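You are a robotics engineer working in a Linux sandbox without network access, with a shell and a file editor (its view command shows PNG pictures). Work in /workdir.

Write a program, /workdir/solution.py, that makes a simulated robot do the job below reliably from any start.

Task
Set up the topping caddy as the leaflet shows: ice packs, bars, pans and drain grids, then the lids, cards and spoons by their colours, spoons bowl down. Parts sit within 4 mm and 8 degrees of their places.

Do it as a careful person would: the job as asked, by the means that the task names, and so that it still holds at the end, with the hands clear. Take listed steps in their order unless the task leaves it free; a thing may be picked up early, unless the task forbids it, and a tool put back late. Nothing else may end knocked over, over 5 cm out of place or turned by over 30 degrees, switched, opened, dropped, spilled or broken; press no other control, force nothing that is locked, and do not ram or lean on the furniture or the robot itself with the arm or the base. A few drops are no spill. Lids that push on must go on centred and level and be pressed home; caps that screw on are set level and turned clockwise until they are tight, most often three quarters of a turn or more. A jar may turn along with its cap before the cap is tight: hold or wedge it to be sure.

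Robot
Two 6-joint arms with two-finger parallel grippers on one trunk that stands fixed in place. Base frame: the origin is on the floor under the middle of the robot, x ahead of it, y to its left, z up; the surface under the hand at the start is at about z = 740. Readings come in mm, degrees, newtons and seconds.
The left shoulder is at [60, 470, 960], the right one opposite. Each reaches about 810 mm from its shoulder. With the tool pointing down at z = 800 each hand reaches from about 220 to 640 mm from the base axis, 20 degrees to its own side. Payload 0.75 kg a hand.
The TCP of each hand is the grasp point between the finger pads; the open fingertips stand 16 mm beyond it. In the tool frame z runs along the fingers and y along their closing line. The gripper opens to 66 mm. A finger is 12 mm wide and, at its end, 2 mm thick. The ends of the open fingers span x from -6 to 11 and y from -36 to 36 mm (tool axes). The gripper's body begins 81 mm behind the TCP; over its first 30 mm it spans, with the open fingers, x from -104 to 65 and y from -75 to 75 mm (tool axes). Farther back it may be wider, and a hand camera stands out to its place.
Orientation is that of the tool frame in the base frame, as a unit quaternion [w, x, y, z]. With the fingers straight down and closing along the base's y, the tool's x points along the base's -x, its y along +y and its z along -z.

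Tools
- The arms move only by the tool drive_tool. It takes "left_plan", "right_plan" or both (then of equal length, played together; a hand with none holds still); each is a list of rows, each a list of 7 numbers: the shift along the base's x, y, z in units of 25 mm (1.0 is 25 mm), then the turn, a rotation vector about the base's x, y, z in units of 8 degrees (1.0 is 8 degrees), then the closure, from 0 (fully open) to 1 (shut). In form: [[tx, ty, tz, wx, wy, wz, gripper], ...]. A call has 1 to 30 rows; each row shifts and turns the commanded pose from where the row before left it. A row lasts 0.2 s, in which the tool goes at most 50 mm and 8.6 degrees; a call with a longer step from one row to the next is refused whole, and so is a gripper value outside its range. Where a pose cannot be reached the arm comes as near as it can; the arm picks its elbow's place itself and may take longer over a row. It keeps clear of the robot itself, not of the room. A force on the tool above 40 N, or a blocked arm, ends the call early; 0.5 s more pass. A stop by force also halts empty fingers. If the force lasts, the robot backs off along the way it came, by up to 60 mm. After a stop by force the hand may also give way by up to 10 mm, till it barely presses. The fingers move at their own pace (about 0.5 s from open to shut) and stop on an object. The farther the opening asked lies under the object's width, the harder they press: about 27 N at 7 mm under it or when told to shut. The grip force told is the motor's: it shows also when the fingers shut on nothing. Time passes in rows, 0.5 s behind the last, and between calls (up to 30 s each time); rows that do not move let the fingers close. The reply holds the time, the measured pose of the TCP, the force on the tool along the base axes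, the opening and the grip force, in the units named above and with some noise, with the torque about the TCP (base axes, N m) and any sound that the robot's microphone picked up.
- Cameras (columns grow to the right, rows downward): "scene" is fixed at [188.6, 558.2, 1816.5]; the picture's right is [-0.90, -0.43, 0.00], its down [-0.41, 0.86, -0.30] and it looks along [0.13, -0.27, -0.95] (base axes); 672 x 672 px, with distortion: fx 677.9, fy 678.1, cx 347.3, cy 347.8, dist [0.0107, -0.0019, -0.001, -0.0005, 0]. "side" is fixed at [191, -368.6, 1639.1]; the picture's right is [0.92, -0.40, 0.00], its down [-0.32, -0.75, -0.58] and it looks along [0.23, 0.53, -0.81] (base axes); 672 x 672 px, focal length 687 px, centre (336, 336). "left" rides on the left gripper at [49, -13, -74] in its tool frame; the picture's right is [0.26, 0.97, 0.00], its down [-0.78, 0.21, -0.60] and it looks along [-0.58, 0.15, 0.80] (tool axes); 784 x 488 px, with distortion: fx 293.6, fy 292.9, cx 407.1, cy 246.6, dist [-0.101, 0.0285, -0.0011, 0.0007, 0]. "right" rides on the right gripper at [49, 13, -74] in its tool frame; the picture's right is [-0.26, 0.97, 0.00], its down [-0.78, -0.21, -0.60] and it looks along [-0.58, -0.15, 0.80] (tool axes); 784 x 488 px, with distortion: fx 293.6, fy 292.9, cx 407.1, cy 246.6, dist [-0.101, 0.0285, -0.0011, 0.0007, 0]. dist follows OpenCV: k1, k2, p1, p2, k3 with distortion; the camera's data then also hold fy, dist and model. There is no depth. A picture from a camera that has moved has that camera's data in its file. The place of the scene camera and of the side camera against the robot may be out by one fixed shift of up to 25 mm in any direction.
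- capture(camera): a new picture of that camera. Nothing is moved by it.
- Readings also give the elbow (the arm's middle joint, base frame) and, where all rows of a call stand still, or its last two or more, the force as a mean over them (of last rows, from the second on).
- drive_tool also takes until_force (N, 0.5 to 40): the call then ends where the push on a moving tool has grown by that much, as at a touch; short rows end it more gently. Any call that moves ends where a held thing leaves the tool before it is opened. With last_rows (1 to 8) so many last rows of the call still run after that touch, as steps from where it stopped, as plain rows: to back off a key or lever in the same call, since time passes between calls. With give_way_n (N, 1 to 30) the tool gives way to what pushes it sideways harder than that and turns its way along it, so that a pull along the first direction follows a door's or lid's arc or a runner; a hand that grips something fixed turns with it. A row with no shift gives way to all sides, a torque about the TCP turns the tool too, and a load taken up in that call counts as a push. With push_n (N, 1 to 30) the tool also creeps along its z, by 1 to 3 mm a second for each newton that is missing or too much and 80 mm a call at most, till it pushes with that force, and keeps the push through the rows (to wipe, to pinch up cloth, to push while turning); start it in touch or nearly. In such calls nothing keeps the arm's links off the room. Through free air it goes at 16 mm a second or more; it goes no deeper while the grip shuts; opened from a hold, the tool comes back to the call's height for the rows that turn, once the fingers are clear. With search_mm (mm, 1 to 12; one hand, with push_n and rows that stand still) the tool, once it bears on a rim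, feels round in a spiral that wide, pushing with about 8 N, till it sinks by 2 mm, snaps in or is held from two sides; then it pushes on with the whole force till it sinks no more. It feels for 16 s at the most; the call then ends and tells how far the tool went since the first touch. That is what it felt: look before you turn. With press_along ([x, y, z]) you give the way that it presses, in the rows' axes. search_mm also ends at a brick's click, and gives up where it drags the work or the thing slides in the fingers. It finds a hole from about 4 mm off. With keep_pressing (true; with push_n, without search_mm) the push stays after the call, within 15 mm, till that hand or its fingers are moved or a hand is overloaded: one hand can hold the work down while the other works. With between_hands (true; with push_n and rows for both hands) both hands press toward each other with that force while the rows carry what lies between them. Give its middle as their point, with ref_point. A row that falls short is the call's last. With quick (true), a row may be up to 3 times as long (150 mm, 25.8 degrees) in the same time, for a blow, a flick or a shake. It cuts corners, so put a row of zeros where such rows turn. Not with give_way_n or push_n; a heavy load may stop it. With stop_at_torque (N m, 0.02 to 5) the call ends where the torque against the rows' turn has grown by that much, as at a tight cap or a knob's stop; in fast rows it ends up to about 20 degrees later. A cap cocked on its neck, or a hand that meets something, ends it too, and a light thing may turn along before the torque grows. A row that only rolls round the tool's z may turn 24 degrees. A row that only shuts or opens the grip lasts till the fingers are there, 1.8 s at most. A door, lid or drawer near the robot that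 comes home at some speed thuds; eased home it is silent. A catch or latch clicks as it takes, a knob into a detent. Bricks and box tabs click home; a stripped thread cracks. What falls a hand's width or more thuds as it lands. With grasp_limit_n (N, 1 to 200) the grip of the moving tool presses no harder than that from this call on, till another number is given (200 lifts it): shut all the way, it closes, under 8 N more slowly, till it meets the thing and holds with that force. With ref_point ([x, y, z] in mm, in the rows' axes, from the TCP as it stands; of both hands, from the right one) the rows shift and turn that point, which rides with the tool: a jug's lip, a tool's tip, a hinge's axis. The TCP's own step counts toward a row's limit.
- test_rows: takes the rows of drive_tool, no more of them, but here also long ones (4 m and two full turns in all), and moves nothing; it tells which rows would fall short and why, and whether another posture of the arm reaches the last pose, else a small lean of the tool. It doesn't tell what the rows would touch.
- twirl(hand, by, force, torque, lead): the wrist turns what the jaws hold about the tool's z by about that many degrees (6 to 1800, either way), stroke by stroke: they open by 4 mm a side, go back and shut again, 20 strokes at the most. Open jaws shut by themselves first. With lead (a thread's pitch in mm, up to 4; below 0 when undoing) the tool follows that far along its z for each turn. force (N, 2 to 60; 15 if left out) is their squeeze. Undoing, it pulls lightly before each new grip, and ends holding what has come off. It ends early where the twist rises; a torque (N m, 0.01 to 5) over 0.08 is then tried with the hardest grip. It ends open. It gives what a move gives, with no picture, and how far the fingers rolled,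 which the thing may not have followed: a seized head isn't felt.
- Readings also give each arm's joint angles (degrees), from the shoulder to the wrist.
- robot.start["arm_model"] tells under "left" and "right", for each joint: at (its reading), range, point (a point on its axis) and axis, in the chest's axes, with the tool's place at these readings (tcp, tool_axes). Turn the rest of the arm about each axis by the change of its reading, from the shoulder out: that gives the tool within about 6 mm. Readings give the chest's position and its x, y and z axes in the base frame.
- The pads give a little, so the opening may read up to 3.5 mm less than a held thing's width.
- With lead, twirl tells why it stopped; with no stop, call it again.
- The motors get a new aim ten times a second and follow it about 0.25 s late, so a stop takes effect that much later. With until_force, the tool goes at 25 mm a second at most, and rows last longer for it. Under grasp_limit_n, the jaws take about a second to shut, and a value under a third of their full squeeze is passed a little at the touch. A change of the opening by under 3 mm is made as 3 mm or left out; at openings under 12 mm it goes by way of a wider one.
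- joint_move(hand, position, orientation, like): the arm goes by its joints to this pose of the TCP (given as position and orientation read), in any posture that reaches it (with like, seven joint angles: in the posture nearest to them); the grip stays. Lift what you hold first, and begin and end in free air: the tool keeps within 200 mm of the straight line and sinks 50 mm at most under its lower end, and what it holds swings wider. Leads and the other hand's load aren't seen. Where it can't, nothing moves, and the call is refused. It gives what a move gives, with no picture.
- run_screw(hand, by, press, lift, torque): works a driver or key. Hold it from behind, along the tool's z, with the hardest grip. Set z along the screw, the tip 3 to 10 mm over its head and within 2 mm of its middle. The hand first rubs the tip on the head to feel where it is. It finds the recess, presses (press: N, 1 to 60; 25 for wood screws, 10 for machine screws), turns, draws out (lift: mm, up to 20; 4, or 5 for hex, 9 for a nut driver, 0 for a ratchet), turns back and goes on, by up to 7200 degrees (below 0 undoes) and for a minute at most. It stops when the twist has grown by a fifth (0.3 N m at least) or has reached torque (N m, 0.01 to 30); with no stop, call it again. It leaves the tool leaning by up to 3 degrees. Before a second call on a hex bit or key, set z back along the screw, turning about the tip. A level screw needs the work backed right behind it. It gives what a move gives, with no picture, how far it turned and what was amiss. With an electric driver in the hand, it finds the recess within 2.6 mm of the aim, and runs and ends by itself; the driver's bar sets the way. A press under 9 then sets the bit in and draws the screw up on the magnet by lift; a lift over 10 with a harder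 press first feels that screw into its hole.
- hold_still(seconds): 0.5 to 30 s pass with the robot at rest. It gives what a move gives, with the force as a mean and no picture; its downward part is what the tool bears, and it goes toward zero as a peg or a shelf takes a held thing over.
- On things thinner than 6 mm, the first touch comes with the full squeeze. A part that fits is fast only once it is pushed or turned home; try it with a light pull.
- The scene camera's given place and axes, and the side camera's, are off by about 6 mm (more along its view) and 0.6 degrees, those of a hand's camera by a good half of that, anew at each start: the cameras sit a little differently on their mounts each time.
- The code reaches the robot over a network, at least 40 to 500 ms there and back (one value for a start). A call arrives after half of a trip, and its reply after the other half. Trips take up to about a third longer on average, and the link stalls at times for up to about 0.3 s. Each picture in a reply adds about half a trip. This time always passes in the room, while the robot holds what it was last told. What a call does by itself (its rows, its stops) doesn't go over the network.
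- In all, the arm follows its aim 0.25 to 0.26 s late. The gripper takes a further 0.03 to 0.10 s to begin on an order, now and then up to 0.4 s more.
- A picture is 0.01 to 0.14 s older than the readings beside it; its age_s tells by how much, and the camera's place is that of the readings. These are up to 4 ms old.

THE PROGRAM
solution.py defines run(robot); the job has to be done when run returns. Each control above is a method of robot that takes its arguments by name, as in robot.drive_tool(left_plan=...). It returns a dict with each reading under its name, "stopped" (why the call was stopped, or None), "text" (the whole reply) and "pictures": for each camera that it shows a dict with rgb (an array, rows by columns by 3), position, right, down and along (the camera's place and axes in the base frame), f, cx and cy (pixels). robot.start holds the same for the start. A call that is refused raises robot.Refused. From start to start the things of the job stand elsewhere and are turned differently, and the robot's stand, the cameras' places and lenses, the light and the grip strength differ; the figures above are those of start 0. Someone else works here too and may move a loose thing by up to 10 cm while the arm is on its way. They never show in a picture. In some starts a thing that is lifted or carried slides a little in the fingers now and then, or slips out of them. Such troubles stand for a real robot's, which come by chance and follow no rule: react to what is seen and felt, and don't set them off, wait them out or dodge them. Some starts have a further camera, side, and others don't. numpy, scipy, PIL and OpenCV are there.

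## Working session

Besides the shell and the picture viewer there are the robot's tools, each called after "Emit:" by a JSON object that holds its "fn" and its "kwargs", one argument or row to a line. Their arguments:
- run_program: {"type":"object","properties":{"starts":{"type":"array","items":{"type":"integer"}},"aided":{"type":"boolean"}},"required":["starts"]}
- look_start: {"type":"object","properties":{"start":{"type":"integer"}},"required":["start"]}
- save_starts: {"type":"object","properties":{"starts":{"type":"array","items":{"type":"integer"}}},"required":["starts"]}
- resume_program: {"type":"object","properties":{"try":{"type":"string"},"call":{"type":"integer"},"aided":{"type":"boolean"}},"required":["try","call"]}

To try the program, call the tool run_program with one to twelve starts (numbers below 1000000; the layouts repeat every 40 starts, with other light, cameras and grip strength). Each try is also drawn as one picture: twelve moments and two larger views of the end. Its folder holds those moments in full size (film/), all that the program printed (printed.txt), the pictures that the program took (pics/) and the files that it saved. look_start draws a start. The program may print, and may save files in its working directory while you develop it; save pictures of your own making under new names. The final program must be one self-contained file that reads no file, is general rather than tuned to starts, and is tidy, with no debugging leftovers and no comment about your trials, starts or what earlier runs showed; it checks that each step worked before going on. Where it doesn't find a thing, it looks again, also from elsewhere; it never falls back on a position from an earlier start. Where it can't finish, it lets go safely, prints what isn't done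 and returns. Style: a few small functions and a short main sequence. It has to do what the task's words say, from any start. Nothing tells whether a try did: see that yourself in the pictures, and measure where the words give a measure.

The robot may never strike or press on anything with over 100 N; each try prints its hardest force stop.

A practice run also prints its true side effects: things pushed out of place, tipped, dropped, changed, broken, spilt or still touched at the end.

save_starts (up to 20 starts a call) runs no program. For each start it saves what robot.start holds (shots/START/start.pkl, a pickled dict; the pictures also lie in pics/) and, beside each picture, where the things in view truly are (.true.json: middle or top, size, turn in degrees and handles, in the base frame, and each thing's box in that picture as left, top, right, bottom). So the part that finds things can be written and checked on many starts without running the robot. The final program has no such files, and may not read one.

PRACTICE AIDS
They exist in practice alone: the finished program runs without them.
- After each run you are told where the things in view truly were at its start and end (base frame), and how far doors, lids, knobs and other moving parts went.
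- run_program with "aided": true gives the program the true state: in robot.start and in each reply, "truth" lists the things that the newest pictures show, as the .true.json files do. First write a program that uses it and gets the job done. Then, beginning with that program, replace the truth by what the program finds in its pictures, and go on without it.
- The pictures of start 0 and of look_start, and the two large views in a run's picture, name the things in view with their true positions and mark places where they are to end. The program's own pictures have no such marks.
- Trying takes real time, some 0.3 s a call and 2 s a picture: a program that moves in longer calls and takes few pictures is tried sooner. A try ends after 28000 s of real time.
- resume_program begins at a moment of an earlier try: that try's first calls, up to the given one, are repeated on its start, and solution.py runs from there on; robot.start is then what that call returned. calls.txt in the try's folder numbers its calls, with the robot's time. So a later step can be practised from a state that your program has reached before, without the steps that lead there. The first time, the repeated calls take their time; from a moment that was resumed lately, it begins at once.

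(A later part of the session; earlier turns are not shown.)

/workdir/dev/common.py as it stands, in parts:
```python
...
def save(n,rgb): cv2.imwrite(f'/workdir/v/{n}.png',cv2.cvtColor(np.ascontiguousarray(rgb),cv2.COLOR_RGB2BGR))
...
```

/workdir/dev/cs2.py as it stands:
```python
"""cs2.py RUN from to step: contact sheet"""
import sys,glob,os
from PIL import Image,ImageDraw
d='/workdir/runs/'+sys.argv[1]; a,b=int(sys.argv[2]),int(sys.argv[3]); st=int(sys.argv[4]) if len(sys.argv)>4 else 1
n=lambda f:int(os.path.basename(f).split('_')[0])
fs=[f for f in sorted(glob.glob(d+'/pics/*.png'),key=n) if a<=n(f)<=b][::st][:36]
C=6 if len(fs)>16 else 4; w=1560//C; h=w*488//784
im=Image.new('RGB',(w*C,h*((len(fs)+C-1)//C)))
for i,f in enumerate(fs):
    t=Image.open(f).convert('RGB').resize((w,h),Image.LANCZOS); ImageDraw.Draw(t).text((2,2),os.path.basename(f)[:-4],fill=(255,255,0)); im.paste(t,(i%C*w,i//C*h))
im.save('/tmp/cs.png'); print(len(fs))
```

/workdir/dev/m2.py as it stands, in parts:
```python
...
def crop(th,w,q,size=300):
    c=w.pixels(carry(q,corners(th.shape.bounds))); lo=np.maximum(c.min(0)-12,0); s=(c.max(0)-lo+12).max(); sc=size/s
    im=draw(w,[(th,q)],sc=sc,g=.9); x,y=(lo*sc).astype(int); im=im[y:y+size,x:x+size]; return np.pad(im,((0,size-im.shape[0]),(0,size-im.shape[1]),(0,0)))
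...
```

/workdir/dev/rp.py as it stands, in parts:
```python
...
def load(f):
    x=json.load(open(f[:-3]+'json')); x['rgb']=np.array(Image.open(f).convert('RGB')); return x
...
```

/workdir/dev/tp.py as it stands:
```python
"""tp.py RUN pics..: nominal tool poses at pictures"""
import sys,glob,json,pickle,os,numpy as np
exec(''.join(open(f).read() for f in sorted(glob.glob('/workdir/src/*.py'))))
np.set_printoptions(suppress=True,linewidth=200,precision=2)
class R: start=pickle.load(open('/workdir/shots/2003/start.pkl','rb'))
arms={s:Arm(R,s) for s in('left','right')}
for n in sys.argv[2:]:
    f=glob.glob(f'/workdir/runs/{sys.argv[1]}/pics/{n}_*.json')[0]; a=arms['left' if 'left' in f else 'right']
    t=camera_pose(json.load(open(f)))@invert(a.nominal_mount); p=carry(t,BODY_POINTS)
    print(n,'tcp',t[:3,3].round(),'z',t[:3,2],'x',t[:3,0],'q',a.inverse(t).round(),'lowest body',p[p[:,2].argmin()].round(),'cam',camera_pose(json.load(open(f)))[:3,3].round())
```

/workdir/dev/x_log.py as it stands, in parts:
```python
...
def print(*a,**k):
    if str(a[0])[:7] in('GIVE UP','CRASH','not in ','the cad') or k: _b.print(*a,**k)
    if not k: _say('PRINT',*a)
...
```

View /tmp/cs.png

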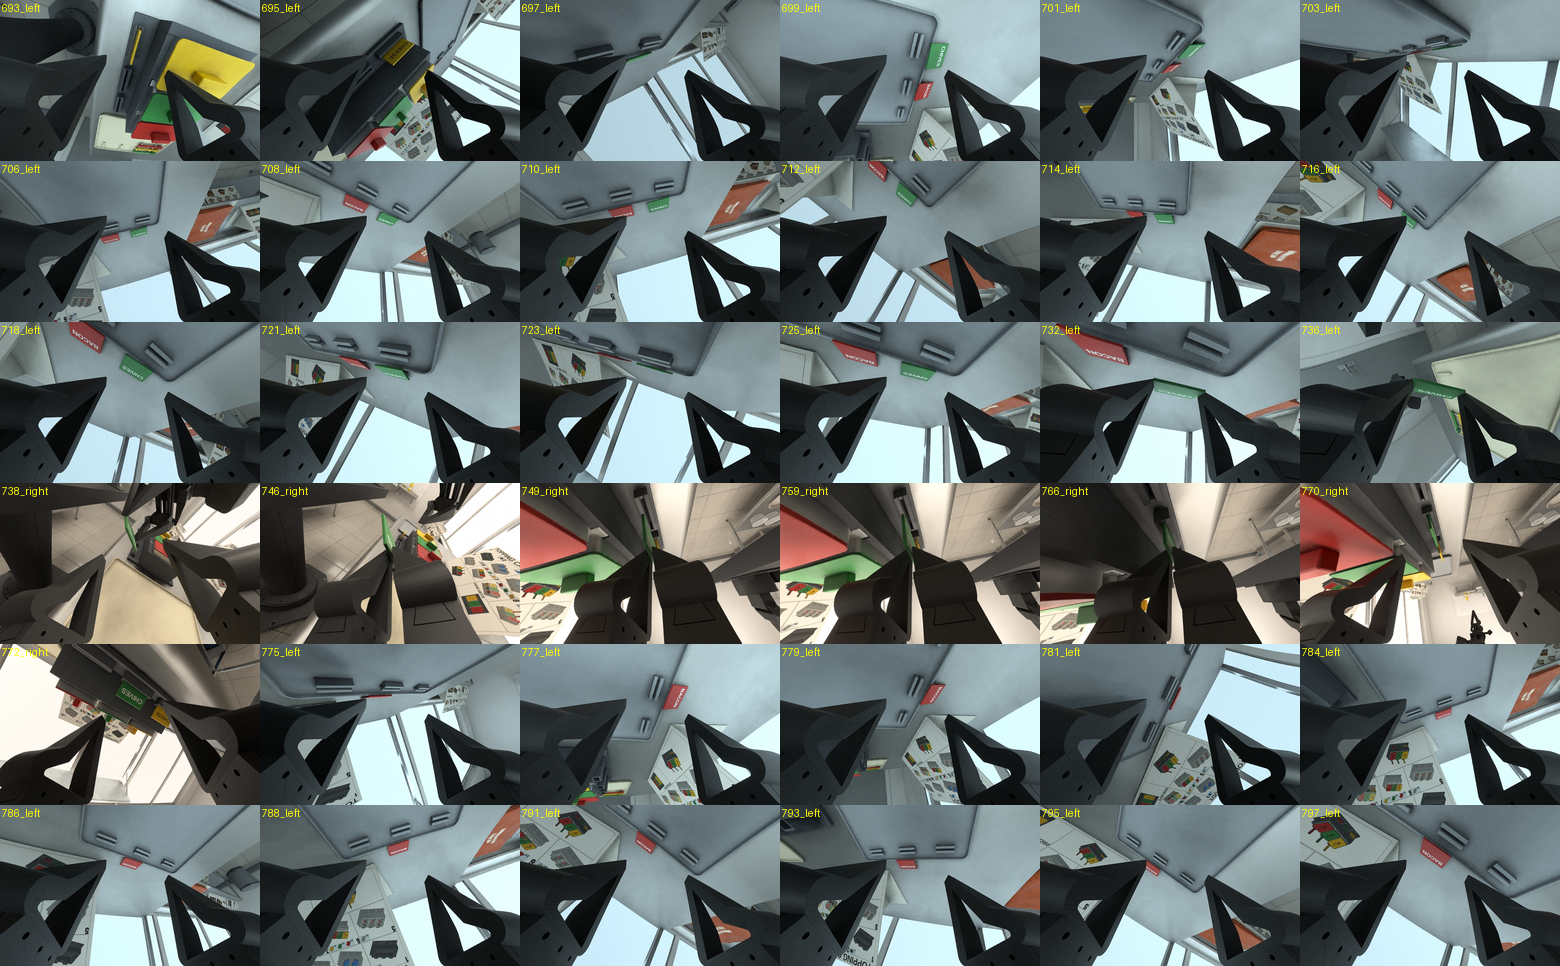

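```bash
cd /workdir; python dev/cs2.py 035_start2008 590 692; python dev/tp.py 035_start2008 666 668 670 672 679 681 693 695 697 699;  python dev/tp.py 035_start2019 843 847 849 852
```

```text
27
666 tcp [495.  21. 907.] z [ 0.37  0.04 -0.93] x [-0.93 -0.   -0.37] q [-52.  56.  31.  18.  81. -53.] lowest body [411. -11. 944.] cam [422.   6. 958.]
668 tcp [508.  69. 899.] z [ 0.19 -0.49 -0.85] x [-0.97  0.05 -0.25] q [-37.  36.  73. -23.  46. -17.] lowest body [463. 176. 923.] cam [444.  97. 956.]
670 tcp [655. 287. 838.] z [ 0.45  0.43 -0.79] x [-0.88  0.04 -0.48] q [-28.  57.  49.  40.  67. -46.] lowest body [574. 234. 847.] cam [581. 246. 868.]
672 tcp [672. 324. 835.] z [ 0.29 -0.05 -0.96] x [ 0.06  1.   -0.04] q [-14.  54.  48.   1.  61.  79.] lowest body [628. 394. 887.] cam [641. 377. 901.]
679 tcp [685. 321. 811.] z [ 0.27 -0.09 -0.96] x [ 0.07  0.99 -0.07] q [-13.  61.  39.  -2.  64.  81.] lowest body [644. 393. 862.] cam [657. 377. 876.]
681 tcp [427. 167. 833.] z [ 0.03  0.07 -1.  ] x [0.02 1.   0.07] q [-41.  34.  84.   5.  63.  47.] lowest body [395. 197. 900.] cam [413. 210. 910.]
693 tcp [427. 163. 852.] z [ 0.04  0.06 -1.  ] x [0.   1.   0.06] q [-42.  32.  84.   4.  65.  47.] lowest body [394. 195. 919.] cam [412. 208. 929.]
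695 tcp [387. 122. 837.] z [ 0.49  0.55 -0.68] x [-0.74  0.67  0.  ] q [-63.  45.  76.  43.  83. -36.] lowest body [344.  13. 837.] cam [309. 108. 879.]
697 tcp [660. 437. 820.] z [ 0.44  0.71 -0.55] x [-0.87  0.2  -0.44] q [-19.  55.  64.  65.  64. -52.] lowest body [601. 338. 793.] cam [587. 386. 831.]
699 tcp [677. 491. 837.] z [ 0.17  0.09 -0.98] x [0.04 0.99 0.1 ] q [ 0. 58. 39.  6. 73. 92.] lowest body [622. 383. 900.] cam [655. 534. 913.]
843 tcp [610. 132. 792.] z [ 0.09 -0.45 -0.89] x [-0.08  0.89 -0.46] q [-25.  64.  40. -25.  62.  68.] lowest body [569. 216. 820.] cam [587. 208. 835.]
847 tcp [607. 160. 840.] z [ 0.08 -0.44 -0.89] x [-0.08  0.89 -0.45] q [-23.  56.  46. -25.  66.  69.] lowest body [567. 244. 869.] cam [585. 236. 884.]
849 tcp [624. 218. 832.] z [-0.1  -0.71 -0.7 ] x [ 0.63  0.5  -0.6 ] q [-11.  66.  34. -47.  81. 129.] lowest body [648. 312. 827.] cam [653. 302. 850.]
852 tcp [640. 584. 823.] z [ 0.51 -0.39 -0.77] x [-0.67 -0.74 -0.08] q [ 22.  45.  75. -48.  48.   5.] lowest body [529. 624. 834.] cam [576. 569. 884.]
```

View /tmp/cs.png

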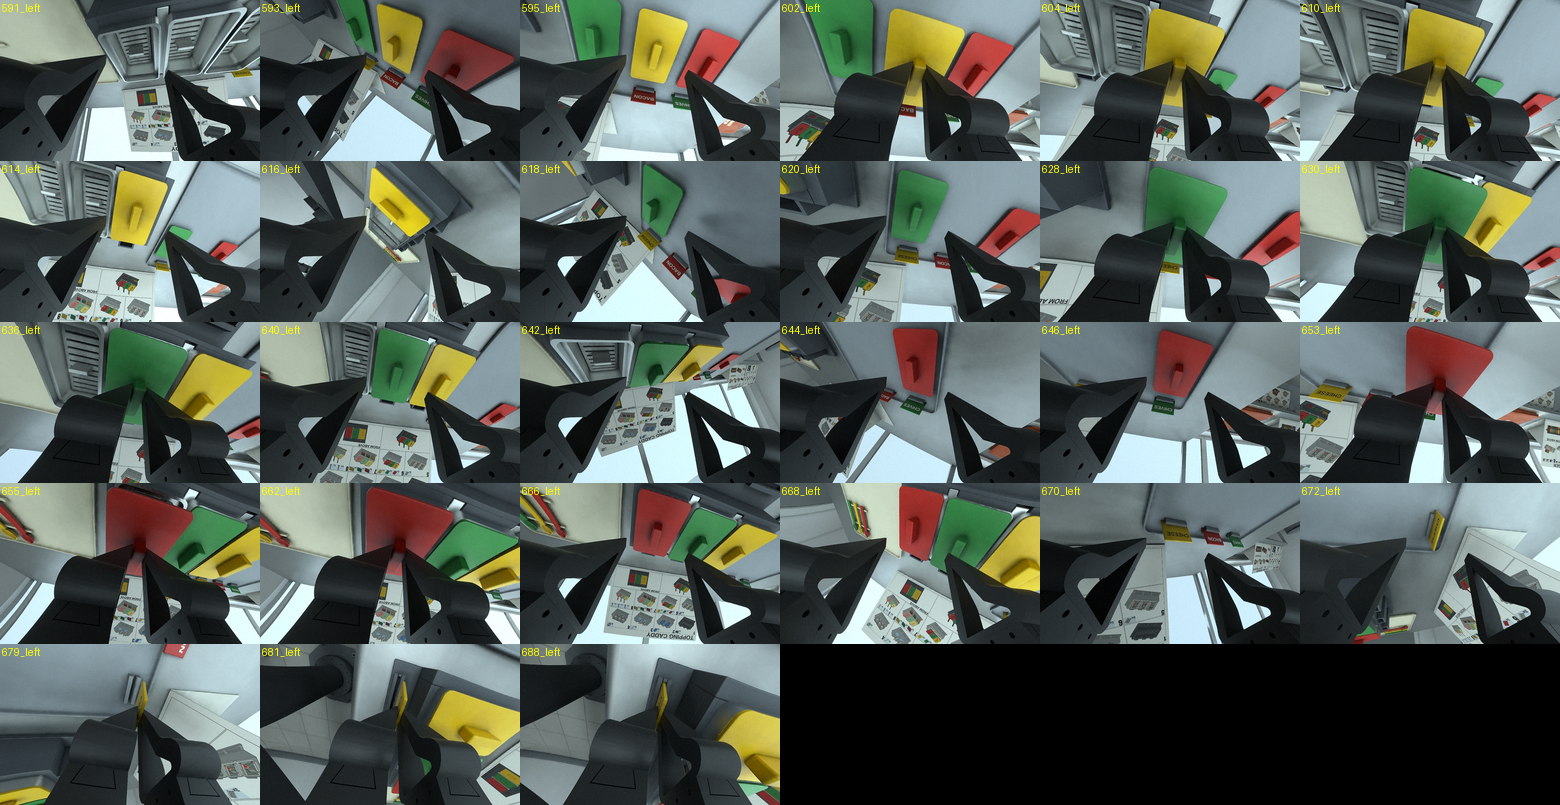

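```bash
cd /workdir; grep -n "HOLDER\b\|TRAY =\|TRAY_FLOOR =\|TRAY," src/b_shapes.py src/a_geometry.py | head; sed -n '/^def card_shape/,/^def /p' src/b_shapes.py; grep -n "LOWEST\b.*=\|HIGHEST.*=\|UPPER_ARM.*=" src/*.py | head -4; sed -n '/^def strain/,/^class/p' src/*.py; grep -c "card is not where" runs/0[23]*/log.txt | grep -v ":0"; python - <<'E'
import glob,re,pickle
xs={}
for f in glob.glob('/workdir/shots/*/pics/000_scene.true.json'):
    import json; t=json.load(open(f)); t=t if isinstance(t,list) else t.get('things',t)
    for o in t:
        if 'cheese' in o['name']: xs[int(f.split('/')[3])%40]=o['centre'][:2]
print(sorted((round(v[0]),k,round(v[1])) for k,v in xs.items()))
E
```

```text
src/b_shapes.py:177:CADDY, TRAY, RAILS = caddy_shape(), tray_shape(), rails_shape()
src/b_shapes.py:180:HOLDER = Shape("card holder", [box(20, (side * 2, side * 7.5), (0, 14)) for side in (-1, 1)])
src/a_geometry.py:15:TRAY_FLOOR = TABLE + 4
def card_shape():
    blocks = [box(25, 1.5, (0, 40))]
    inside = [(x, 0, z) for x in np.linspace(-22, 22, 7) for z in (19, 37)]
    around = [(x, 0, z) for x in (-31, 31) for z in (19, 37)] + [(x, 0, 52) for x in (-16, 0, 16)]
    around += [(x, 0, -14) for x in (-16, 0, 16)]
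    return Shape("card", blocks, hulls=[corners(blocks[0])], marks=in_and_around(inside, around), rolls=(0, 180))


def spoon_shape():
src/d_arm.py:5:UPPER_ARM, FOREARM, HAND, SHOULDER_BEND = 305.94, 300.0, 200.0, 11.31
src/d_arm.py:6:LOWEST, HIGHEST = np.array([-100, -60, 22, -150, 14, -172]), np.array([100, 69, 150, 150, 122, 172])
def strain(joints):
    """How awkward postures are: endless beyond the joints' limits."""
    spare = np.minimum(joints - LOWEST, HIGHEST - joints)
    cost = 3 * np.exp(-spare / (5, 2, 5, 20, 8, 6)).sum(-1) + (joints[..., 5] / 200) ** 2
    return np.where((spare > 0).all(-1), cost, np.inf)


def backed(tool, distance):
    return tool @ pose((0, 0, -distance))


def step_between(start, end):
    """The shift and the turn from one pose to another, in base axes."""
    return np.r_[end[:3, 3] - start[:3, 3], to_twist(end @ invert(start))[3:]]


def stepped(start, step):
    return pose(start[:3, 3] + step[:3], rotation(step[3:]) @ start[:3, :3])


def limited(step, shift, turn):
    return step / max(1, np.linalg.norm(step[:3]) / shift, np.linalg.norm(step[3:]) / turn)


@dataclass(eq=False)
class Load(Thing):
runs/024_start19/log.txt:4
runs/024_start8/log.txt:1
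runs/025_start6/log.txt:1
runs/026_start44/log.txt:1
runs/026_start71/log.txt:1
runs/027_start111/log.txt:15
runs/027_start115/log.txt:2
runs/027_start99/log.txt:1
runs/028_start124/log.txt:3
runs/029_start186/log.txt:1
runs/033_start1065/log.txt:1
[(579, 22, 372), (580, 23, 420), (584, 0, 479), (589, 1, 377), (589, 11, 377), (589, 24, 427), (589, 26, 427), (589, 30, 427), (589, 32, 377), (589, 39, 377), (628, 18, 324), (631, 9, 324), (633, 7, 319), (638, 38, 376), (639, 2, 277), (639, 3, 427), (639, 5, 427), (639, 6, 327), (639, 10, 327), (639, 12, 327), (639, 13, 332), (639, 14, 327), (639, 15, 427), (639, 16, 327), (639, 17, 277), (639, 20, 327), (639, 21, 327), (639, 27, 327), (639, 28, 277), (639, 29, 427), (639, 33, 327), (639, 34, 377), (639, 36, 427), (639, 37, 277), (689, 4, 377), (689, 8, 327), (689, 19, 377), (689, 25, 377), (689, 31, 427), (689, 35, 427)]
```

```bash
cd /workdir; python dev/cs2.py 035_start2019 940 1160
```

```text
36
```

View /tmp/cs.png

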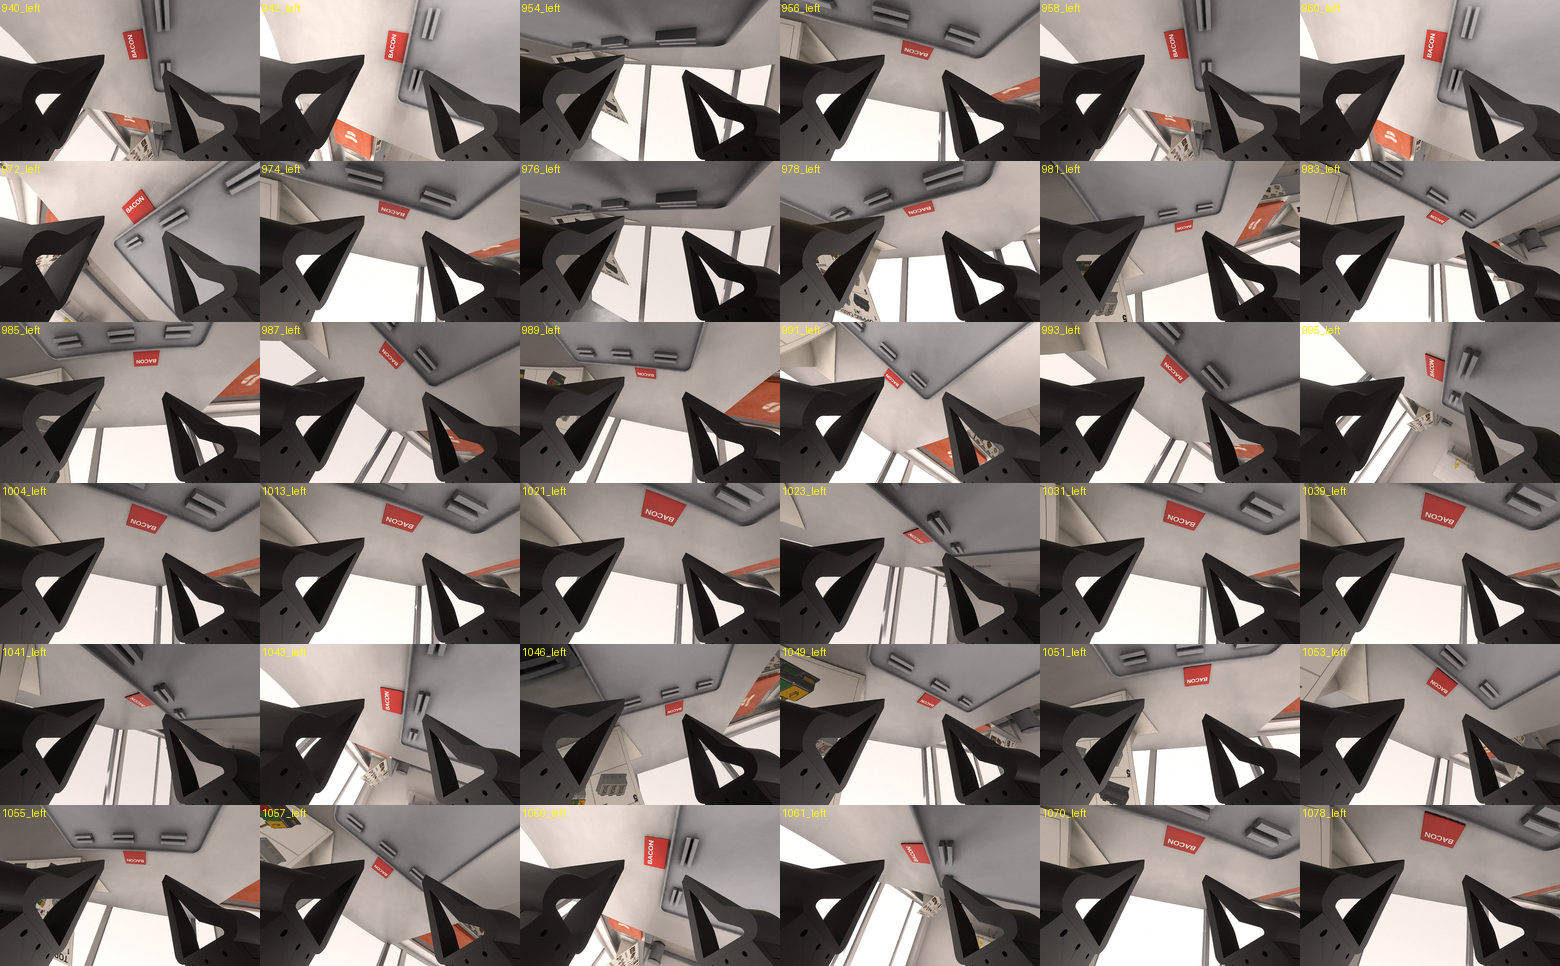

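```bash
cd /workdir; for r in 033_start1065 028_start124 027_start111; do echo == $r; awk '/FILL yellow card/{f=1} f&&/PLAN|grip|creep|PRINT|go_on|TEXT|FILL/{print; n++} n>14{exit}' runs/$r/log.txt | cut -c1-230; done; cat dev/x_cards.py; cat dev/x_only.py; sed -n '/^def tray_shape/,/^def /p' src/b_shapes.py
```

```text
== 033_start1065
 834 1419 c631  FILL yellow card -76.0
 834 1419 c631   -> ('PLAN', 'seat', 'left', np.float64(3.7), array([450.2, 214.6, 755.6,   6.2,   7.7, -76.5]), 'hold', array([   3.5,    0. ,   40.7,    0. , -175. ,    0. ]))
 840 1435 c637      L go_on 5 miss [ 1.3 -0.7  0.5] [ 0.1 -0.2 -0. ] q [ -8.   60.3  41.5  -0.4  64.2 -95.7] F [-6  0  1]
 840 1436 c638      L go_on 4 miss [ 2.2 -1.   3.5] [-0.1 -0.7 -0. ] q [ -8.1  60.3  41.6  -0.5  63.6 -95.8] F [0 0 1]
 841 1438 c639      L go_on 12 miss [-0.6 -0.1 -1.3] [ 0.1 -0.2  0.2] q [ -8.2  62.2  41.   -0.3  62.8 -96. ] F [-6  2  2]
 841 1439 c640      L grip 0 gap 1.9 force 33.4 moved [ 0.  -0.5  0.1 -0.2 -0.  -0.1]
 843 1441 c641  L creep [685.3 384.1 813.5] d 30 miss [ 0.4 -1.7 -0.1] [-0.1 -0.1  0.2] q [ -8  60  39   0  67 -97] gap 1.7 F [ 1  0 -2]
 843 1441 c642   -> ('PLAN', 'seat', 'left', np.float64(0.2), array([450.2, 214.6, 755.6,   6.2,   7.7, -76.5]), 'hold', array([   4. ,   -0.1,   39.5,    0.1, -173.9,    0.4]))
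 849 1454 c647      L go_on 6 miss [-0.3  0.   0. ] [-0.3  0.2  0.4] q [-39.   40.4  77.3  11.6  71.5  35. ] F [1 0 1]
 850 1455 c648      L go_on 4 miss [ 0.2  0.9 -0.3] [-0.2  0.3  0.4] q [-38.8  40.9  77.5  11.7  71.   35.1] F [ 1 -1  2]
 853 1461 c649      L go_on 6 miss [-1.6  2.4 -1.3] [0.2 0.5 0.2] q [-39.   41.6  77.5  12.   70.7  35. ] F [-3  2  2]
 854 1463 c650      L go_on 6 miss [-0.4  1.4  0.5] [0.  0.4 0.1] q [-39.1  42.5  76.7  11.8  70.5  34.9] F [-6  5  2]
 855 1464 c651      L go_on 7 miss [-0.   0.2  0.8] [0.2 0.4 0.1] q [-39.1  43.1  76.9  12.   69.8  34.8] F [-1  2  3]
 858 1468 c654      L creep [453.4 201.6 813.6] d 22 miss [ 2.1 -0.3  1.6] [-0.4 -0.2  0.1] q [-39  42  75  12  73  35] gap 13.9 F [ 0  0 -2]
 861 1476 c658  FILL green card 0.0
== 028_start124
 107  140 c51  FILL yellow card -76.0
 109  140 c51   -> ('PLAN', 'seat', 'left', np.float64(4.1), array([452.2,  87.9, 752. ,   0. ,   0. ,   5.7]), 'hold', array([   3.5,    0. ,   40.7,    0. , -175. ,    0. ]))
 118  157 c55   -> ('PLAN', 'seat', 'left', np.float64(4.0), array([452.2,  87.9, 752. ,   0. ,   0. ,   5.7]), 'hold', array([   3.5,    0. ,   40.7,    0. , -175. ,    0. ]))
 125  174 c61      L go_on 5 miss [0.4 0.  0.8] [-0.2 -0.1  0.1] q [ -8.6  61.   40.    1.1  66.3 -94.3] F [2 0 2]
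 126  175 c62      L go_on 4 miss [ 0.2 -0.5  0.2] [-0.1 -0.2  0.1] q [ -8.9  61.4  39.9   1.3  65.8 -94.7] F [-5  1  2]
 126  176 c63      L go_on 12 miss [ 0.2  0.2 -0.8] [-0.  -0.1  0.3] q [ -8.9  63.5  38.2   1.5  65.5 -94.9] F [-5  0  2]
 127  178 c64      L grip 0 gap 1.9 force 32.8 moved [0.2 0.1 0.1 0.  0.2 0.1]
 128  180 c65  L creep [687.2 387.2 814.3] d 30 miss [ 1.  -0.4 -1.1] [ 0.1 -0.1 -0.1] q [ -9  62  36   1  69 -95] gap 1.9 F [ 1  0 -3]
 131  185 c68  L grip 40 gap 39.7 force 0.1 moved [ 0.3 -0.2  0.2  0.5 -0.2  0. ]
 131  185 c68  PRINT the yellow card was let fall
 197  237 c85   -> ('PLAN', 'hand over', 'left', np.float64(23.9), array([ 414.2, -115.3,  828. ,   74.2,   -9.8,    1.2]), 'hold', array([-21.1,  10.2,  20. ,  86. ,  31.3,  31.3]))
 206  256 c91      L go_on 4 miss [ 1.1 -0.1 -0.4] [ 0.4 -0.4  0.1] q [ -8.   65.7  36.  -15.5  76.6 -90.7] F [ 4 -1  0]
 206  258 c92      L go_on 3 miss [ 0.1 -0.5  0.6] [ 0.4 -0.2  0.1] q [ -8.2  65.8  36.  -15.5  76.7 -90.9] F [1 1 1]
 207  259 c93      L go_on 12 miss [-1.   0.8  0.8] [0.4 0.1 0.1] q [ -8.4  67.   35.7 -15.6  76.  -91. ] F [-7  1  1]
 208  261 c94      L grip 0 gap 38.9 force 32.8 moved [ 0.3 -1.5  0.3  0.4  0.1 -0.3]
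== 027_start111
 819 1400 c631  FILL yellow card -76.0
 819 1400 c631   -> ('PLAN', 'seat', 'left', np.float64(3.8), array([ 624.3,  305.4,  751.2,   -0.1,   -0.1, -174.3]), 'hold', array([ -1.6,  -0. ,  41.2, 179.8,   0. ,  -7.9]))
 826 1416 c637      L go_on 5 miss [-1.5  0.3 -1.1] [-0.1  0.4  0. ] q [-3.2 62.2 37.9 -2.9 69.4 92.6] F [-8  1  1]
 827 1417 c638      L go_on 4 miss [-1.2  1.4 -1.3] [-0.   0.3  0.1] q [-3.3 62.7 37.6 -2.8 69.1 92.4] F [-9  0  1]
 828 1418 c639      L go_on 12 miss [-0.3  0.6  0.1] [-0.   0.3  0. ] q [-3.5 64.7 35.5 -2.7 69.2 92.3] F [-8  0  1]
 829 1420 c640      L grip 0 gap 2.0 force 22.0 moved [-0.2  0.5 -0.2 -0.1 -0.1 -0.2]
 831 1422 c641  L creep [684.3 436.3 813.8] d 30 miss [ 0.1 -0.   4.8] [-0.  -0.3 -0. ] q [-3 62 34 -3 73 92] gap 2.0 F [11 -1 -2]
 831 1422 c642   -> ('PLAN', 'seat', 'left', np.float64(0.3), array([ 624.3,  305.4,  751.2,   -0.1,   -0.1, -174.3]), 'hold', array([ -0.5,   0.1,  41.3, 179.6,   0.1,  -8.5]))
 837 1431 c646      L go_on 6 miss [-1.  -0.4 -1.9] [ 0.  -0.1  0.1] q [-19.2  53.9  51.    5.3  68.1 -21.2] F [-1  0  1]
 838 1433 c647      L go_on 4 miss [1.7 0.5 0.9] [-0.1 -0.5  0.1] q [-18.9  54.2  50.9   5.3  67.5 -21. ] F [0 1 1]
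 843 1439 c648      L go_on 6 miss [ 2.  -0.3  0.9] [-0.3 -0.5 -0.1] q [-18.9  54.6  51.1   5.1  66.8 -20.7] F [ 6 -2  5]
 844 1441 c649      L go_on 6 miss [ 3.6 -0.3  6.1] [-0.4 -1.  -0.2] q [-18.9  54.6  51.2   5.1  66.2 -20.6] F [ 4 -1  9]
 846 1443 c650    L creep [627.  305.9 838.6] d 34 miss [-0.4  2.   0.9] [-0.  -0.2 -0. ] q [-19  52  50   5  70 -20] gap 2.0 F [ 0 -1 -2]
 846 1443 c650  PRINT the yellow card did not go in
 846 1443 c650   -> ('PLAN', 'seat', 'left', np.float64(0.3), array([ 623.6,  306.1,  752.2,    0.1,    0.1, -174.1]), 'hold', array([ -0.2,  -0. ,  41.3, 179.3,   0.1, -10. ]))
ONLY=('card',)
_all=all_slots
def all_slots(): return [s for s in _all() if s.shape.name in ONLY]
def tray_shape():
    blocks = [box(140, 165, (0, 4)), *walls((140, 165), (135, 160), (0, 12))]
    edges = [ring(138.5, 163.5, 11.7, 15, 8), ring(135, 160, 11.7, 12, 8), ring(135, 160, 4.2, 12, 8)]
    return Shape("tray", blocks, np.vstack(edges), marks=ring(140, 165, 10, 15, 16))


def rails_shape():
```

```bash
cd /workdir; ls runs/035_start2019/film | tr '\n' ' '; python - <<'E'
from PIL import Image, ImageChops
import glob,numpy as np,re
out=Image.new('RGB',(1344,1000))
for i,s in enumerate((2019,2008)):
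    fs=sorted(glob.glob(f'/workdir/runs/035_start{s}/film/*.png'))
    fs=[f for f in fs if Image.open(f).size==(672,672)]
    a,b=Image.open(fs[2]).convert('RGB'),Image.open(fs[11]).convert('RGB')
    out.paste(Image.blend(a,b,.5),(672*i,0))
for i,f in enumerate(('035_start2019/pics/834_left','035_start2008/pics/679_left')):
    out.paste(Image.open(f'/workdir/runs/{f}.png').convert('RGB').crop((56,0,728,328)),(672*i,672))
out.save('/tmp/cs.png')
E
```

```text
00_0s.png 01_88s.png 02_162s.png 03_335s.png 04_554s.png 05_953s.png 06_1178s.png 07_1622s.png 08_1998s.png 09_2736s.png 10_3193s.png 11_3543s.png Traceback (most recent call last):
  File "<stdin>", line 7, in <module>
IndexError: list index out of range
```

View /tmp/cs.png

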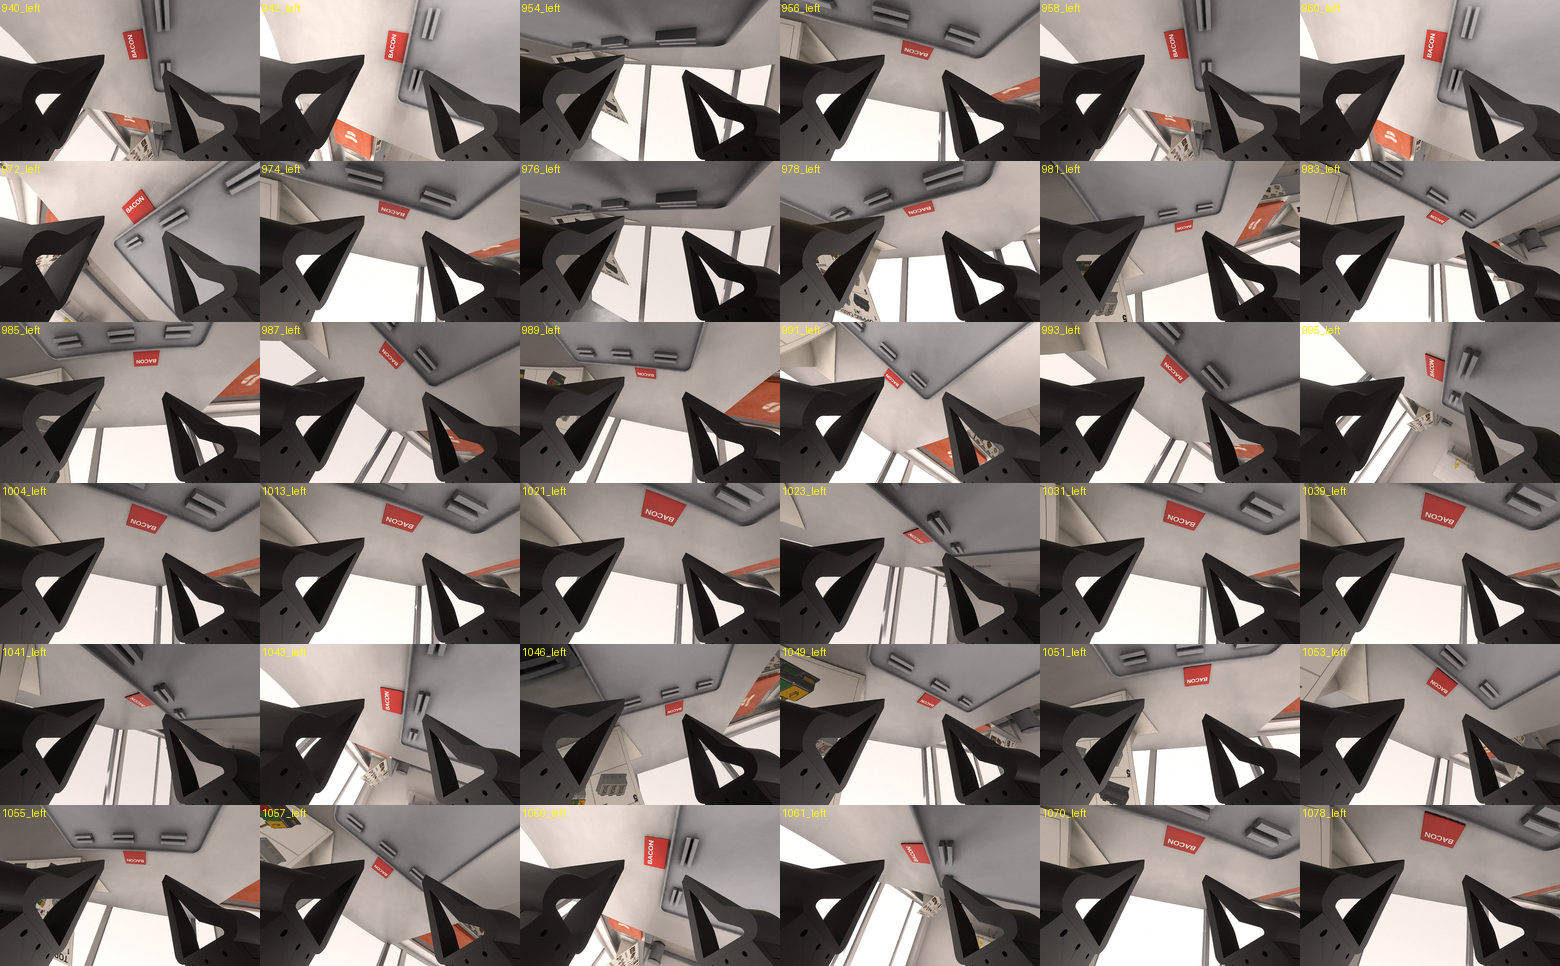

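```bash
cd /workdir; python - <<'E'
from PIL import Image
import glob
out=Image.new('RGB',(1344,1000))
for i,s in enumerate((2019,2008)):
    fs=sorted(glob.glob(f'/workdir/runs/035_start{s}/film/*.png'))
    a,b=(Image.open(fs[k]).convert('RGB') for k in (2,11)); print(a.size)
    out.paste(Image.blend(a,b,.5).resize((672,672),Image.LANCZOS),(672*i,0))
for i,f in enumerate(('035_start2019/pics/834_left','035_start2008/pics/679_left')):
    out.paste(Image.open(f'/workdir/runs/{f}.png').convert('RGB').crop((56,0,728,328)),(672*i,672))
out.save('/tmp/cs3.png')
E
```

```text
(640, 400)
(640, 400)
```

View /tmp/cs3.png

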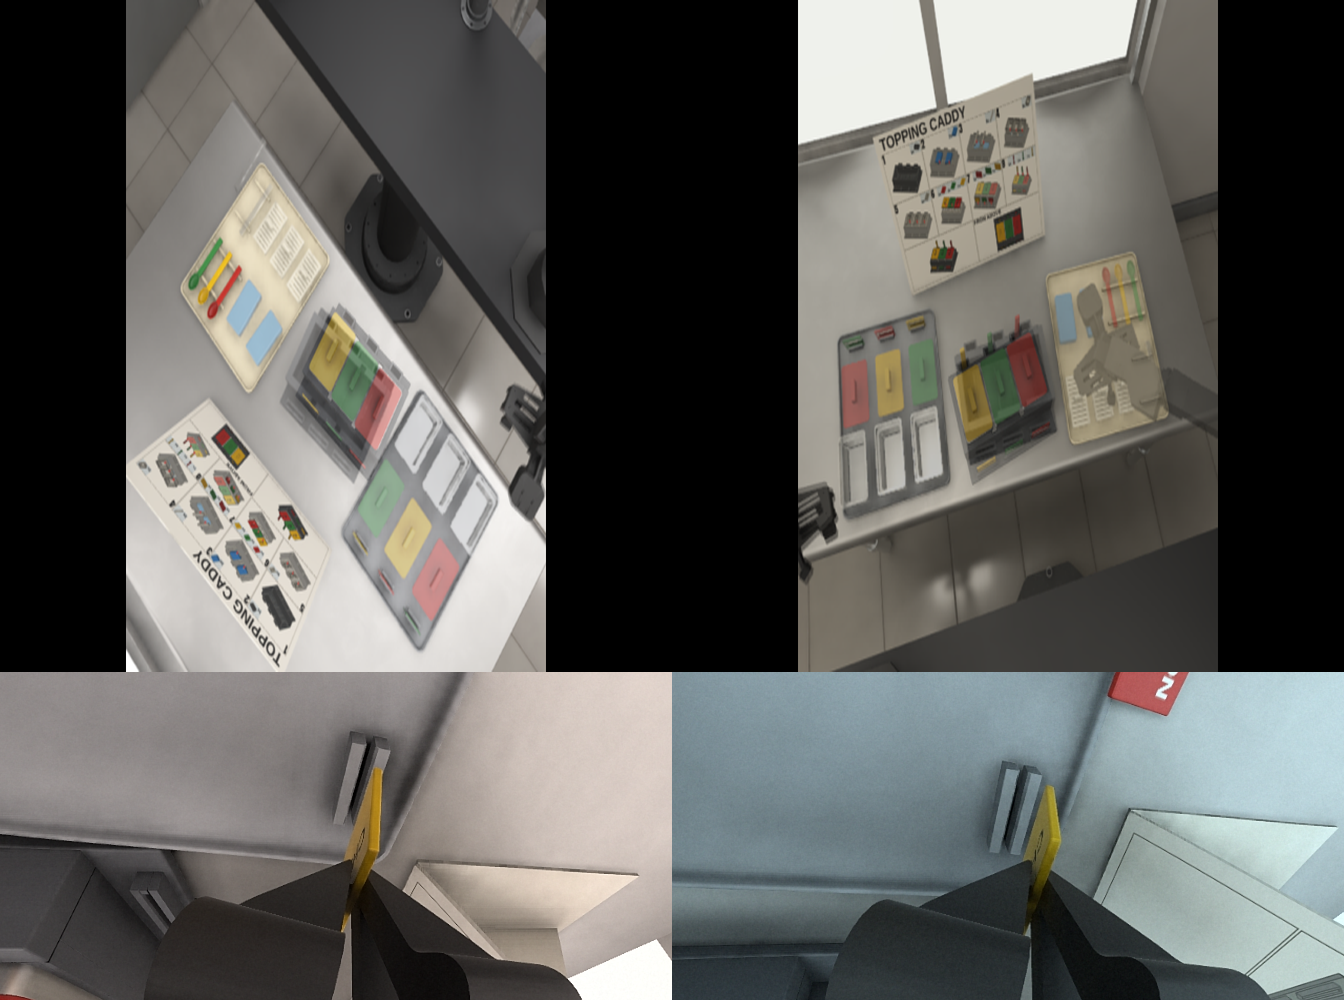

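```bash
cd /workdir; sed -n '/^class Table/,/    def relief/p' src/e_table.py; grep -n "^PAD\|^TIP\|TIP =\|PAD =\|^SHUT\|STAND_FRONT.*=" src/*.py; grep -n "contents()\|move_caddy\|free_steps\|CADDY_GRASPS\|\.draws" src/*.py | cut -c1-150; sed -n '/    def go_on/,/    def settle/p' src/d_arm.py; sed -n '/^def ring/,/^def /p;/^def outline_points/,/^def /p' src/*.py | uniq; sed -n 1,40p dev/sim.py | cut -c1-200
```

```text
class Table:
    """The things whose places are known."""

    def __init__(self):
        self.caddy = Thing(CADDY)
        self.things = [self.caddy]
        self.draws = []    # how far the caddy went each time that a hand was to slide it

    def placed(self, *but):
        return [thing for thing in self.things if thing.place is not None and thing not in but]

    def of_kind(self, shape, colour=None):
        return [thing for thing in self.things if thing.shape is shape and thing.colour == colour]

    def contents(self):
        """What is in the caddy, or on it."""
        def is_inside(thing):
            middle = carry(invert(self.caddy.place) @ thing.place, thing.shape.bounds.mean(0))
            return (abs(middle - CADDY.bounds.mean(0))[:2] < (122, 101)).all()
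        return [thing for thing in self.placed(self.caddy) if is_inside(thing)]

    def move_caddy(self, place):
        """Takes a new pose for the caddy and all that is in it."""
        change = place @ invert(self.caddy.place)
        for thing in self.contents():
            thing.place = change @ thing.place
        self.caddy.place = place

    def extent(self):
        """The part of the table that the trays and the caddy span: rows x and y."""
        points = np.vstack([carry(thing.place, corners(thing.shape.bounds))
                            for thing in self.placed() if thing.shape in (TRAY, CADDY)])
        return np.array([points.min(0), points.max(0)]).T[:2]

    def relief(self, margin=0, *but):
src/b_shapes.py:197:TIP = 16.0
src/e_table.py:6:STAND_FRONT, STAND_TOP = 195, 835    # the robot's own stand
src/e_table.py:7:PAD = pose((2.6, 0, 11))    # the middle of the pads, in tool axes
src/e_table.py:104:        relief[:, :STAND_FRONT - MAP_CORNER[0]] = STAND_TOP
src/e_table.py:61:        self.draws = []    # how far the caddy went each time that a hand was to slide it
src/e_table.py:76:    def move_caddy(self, place):
src/e_table.py:79:        for thing in self.contents():
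src/f_plan.py:64:CADDY_GRASPS = grasps([across_x(lane, 79, 65) for lane in LANES.values()], 35, most_lean=25, rolls=SOME)
src/f_plan.py:196:    for arm, grasp in itertools.product(arms, GRASPS.get(thing.shape, CADDY_GRASPS)):
src/g_find.py:31:        return carried(arm) + [replace(thing, place=place @ invert(caddy.place) @ thing.place) for thing in table.contents()]
src/g_find.py:245:        table.move_caddy(found.place)
src/g_find.py:262:        table.move_caddy(place)
src/h_hands.py:249:def free_steps(table):
src/h_hands.py:251:    relief, front = table.relief(4, table.caddy, *table.contents()), table.extent()[0, 0] - 30
src/h_hands.py:267:    table.draws.append(np.zeros(3))
src/h_hands.py:268:    caddy, step = table.caddy, min(free_steps(table), key=lambda step: np.linalg.norm(step - wish))
src/h_hands.py:277:    arm.load, before, table.draws[-1] = None, middle_of(caddy), step
src/h_hands.py:279:    table.move_caddy(pose(step) @ caddy.place)
src/h_hands.py:281:    table.move_caddy(seek_caddy(table, arm))
src/h_hands.py:282:    table.draws[-1] = (middle_of(caddy) - before)[:3, 3]
src/h_hands.py:287:    if len(table.draws) > MOST_DRAWS:
src/h_hands.py:296:        moved = sum(table.draws, np.zeros(3))
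src/i_job.py:37:    is_drawn = len(table.draws) > 1 or np.any(table.draws)
src/i_job.py:38:    return len(table.draws) < MOST_DRAWS and reach >= (np.inf if slot.shape not in (CARD, SPOON) else 8 if is_drawn else 2.5)
    def go_on(self, tool, step, point, gain=0.4, wiggle=0.0):
        """Steps on from about a pose, making up for part of the miss at a point.

        The wrist may wiggle the fingers in circles of some mm on the way: it has the least friction.
        """
        before, onward = self.command(self.joints), self.nearest_joints(pose(step) @ tool) - self.joints
        self.push = np.where(abs(onward) > 0.35, np.sign(onward), self.push)
        wrist = backed(stepped(self.aim, step_between(before, self.command(self.joints))), HAND)
        step, aims = step + gain * self.miss(tool, point), []
        for share in np.linspace(0, 1, 29 if wiggle else 2 + int(np.linalg.norm(step) / 5))[1:]:
            sway = np.degrees(wiggle / HAND) * np.sin(np.pi * share ** 1.4) ** 0.6 * np.exp(22j * share)
            sunk = pose(step * share ** (0.55 if wiggle else 1))
            aims.append(backed(sunk @ wrist @ turned(sway.real, sway.imag), -HAND))
        self.drive(aims + aims[-1:] * 2, [self.opening] * (len(aims) + 2))

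    def push_on(self, tool, step, point, slack, wiggle=0.0):
        """Steps on, and again while only friction holds it back; gives how far short it stays."""
        self.go_on(tool, step, point, wiggle=wiggle)
        tool, way = pose(step) @ tool, unit(step)
        for firm in (6, 5):
            if self.miss(tool, point) @ way > slack and self.force @ -way < firm:
                self.go_on(tool, 0.01 * way, point, 0.7)
        return self.miss(tool, point) @ way

    def settle(self, tool, point, way, **fingers):
def ring(x, y, z, radius=0.0, step=3.0):
    points = rounded(x, y, z, radius, 4 if radius else 1)
    return np.vstack([line(a, b, step) for a, b in zip(points, np.roll(points, -1, 0))])

def walls(outer, inner, z, at=(0, 0)):
def outline_points(vertices, step):
    """Points along all the lines between some vertices."""
    lines = [line(a, b, step)[:, :3] for a, b in itertools.combinations(vertices, 2)]
    return np.vstack([vertices, *lines])

FINGER_POINTS = np.vstack([outline_points(FINGER_PIECES[0], 12), *FINGER_PIECES[1:]])
BODY_POINTS = np.array([(x, y, -81) for x in np.linspace(-104, 65, 9) for y in np.linspace(-75, 75, 9)
                        if abs(x) < 45 or abs(y) < 40]
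                       + [(x, y, z) for x in (35, 65) for y in (-30, 0, 30) for z in (-66, -111)]
                       + [(-104, y, -150) for y in (-40, 0, 40)]
                       + [(x, y, -HAND) for x in (-30, 30) for y in (-30, 30)])

def hand_points(gap, load=None):
"""sim.py START... : dry run of the flow with a kinematic stand-in robot and an oracle for the fits"""
import lib
from worlds import *
from scipy.spatial.transform import Rotation as Rot
import collections,traceback
cv2.setNumThreads(1)
V='-v' in sys.argv
class Fake:
    class Refused(Exception): pass
    def __init__(s,st): s.start=st; s.n=0; s.pics=0; s.rows=0; s.warn=collections.Counter()
    def bind(s,T,arms):
        s.T=T; s.arms={a.side:a for a in arms}; s.c={a.side:a.aim.copy() for a in arms}; s.q={a.side:a.joints.copy() for a in arms}; s.gap={a.side:66. for a in arms}
        for a in arms: a.robot=s
    def reply(s):
        r=dict(stopped=None,text='',time_s=s.n)
        for h,a in s.arms.items():
            p=a.forward(s.q[h]); x=Rot.from_matrix(p[:3,:3]).as_quat(); r[h+'_position']=p[:3,3]; r[h+'_orientation']=[x[3],*x[:3]]; r[h+'_finger_gap']=s.gap[h]; r[h+'_contact_force']=[0,0,0]; r[h+'_f
        return r
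    def drive_tool(s,**k):
        s.n+=1
        for key,rows in k.items():
            if not key.endswith('_plan'): continue
            h=key[:-5]; a=s.arms[h]; assert 1<=len(rows)<=30; rel=s.T.relief(); worst=99; s.rows+=len(rows)
            for r in rows:
                st=np.array(r[:6])*(25,25,25,8,8,8); assert np.linalg.norm(st[:3])<50 and np.linalg.norm(st[3:])<8.6 and 0<=r[6]<=1
                s.c[h]=stepped(s.c[h],st); c=a.inverse(s.c[h]); up,fo=np.sin(np.radians([c[1]+SHOULDER_BEND,c[1]+c[2]]))
                if np.linalg.norm(a.forward(c)[:3,3]-s.c[h][:3,3])>3 or (c<LOWEST-4).any() or (c>HIGHEST+4).any(): s.warn[f'limit {h} {s.slot} {np.flatnonzero((c<LOWEST-4)|(c>HIGHEST+4))}']+=1
                c-=np.array([0,-.85*up-.5*fo,-.6*fo,0,0,0]); f=np.array([.1,.45+.45*up,.35,.1,.1,.1]); s.q[h]=np.clip(s.q[h],c-f,c+f)
                s.gap[h]=max(66*(1-r[6]),a.load.width-.7 if a.load else W.get(h,0))
                worst=min(worst,clearance(rel,a.tool(s.q[h]),hand_points(s.gap[h])) if not(r[6]==1 and not a.load) else 99)
            who=[f.name for f in traceback.extract_stack() if f.name in('take','lift','seat','put_down','hand_over','let_go','close_on','inspect','lower','hover','park','nudge','slide_caddy','look_fro
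            if worst<-2: s.warn[f'touch {s.slot} {"/".join(who)} {round(worst/5)*5}']+=1
        return s.reply()
    def capture(s,camera):
        s.pics+=1; a=s.arms[camera]; p=a.forward(s.q[camera])@a.nominal_mount
        return dict(pictures={camera:dict(s.start['pictures'][camera],position=p[:3,3],right=p[:3,0],down=p[:3,1],along=p[:3,2])})
def oracle(thing,views,guess,spread,others=(),frame=None): return Fit(guess,.9,100,np.eye(6))
lib.fit=oracle; SAID=collections.Counter(); lib.print=lambda *a:SAID.update([str(a[0])[:40]])
lib.spot_caddy=lambda T,a,v,r=0:Fit(T.caddy.place,.9,100)
W={}; _co=lib.close_on
```

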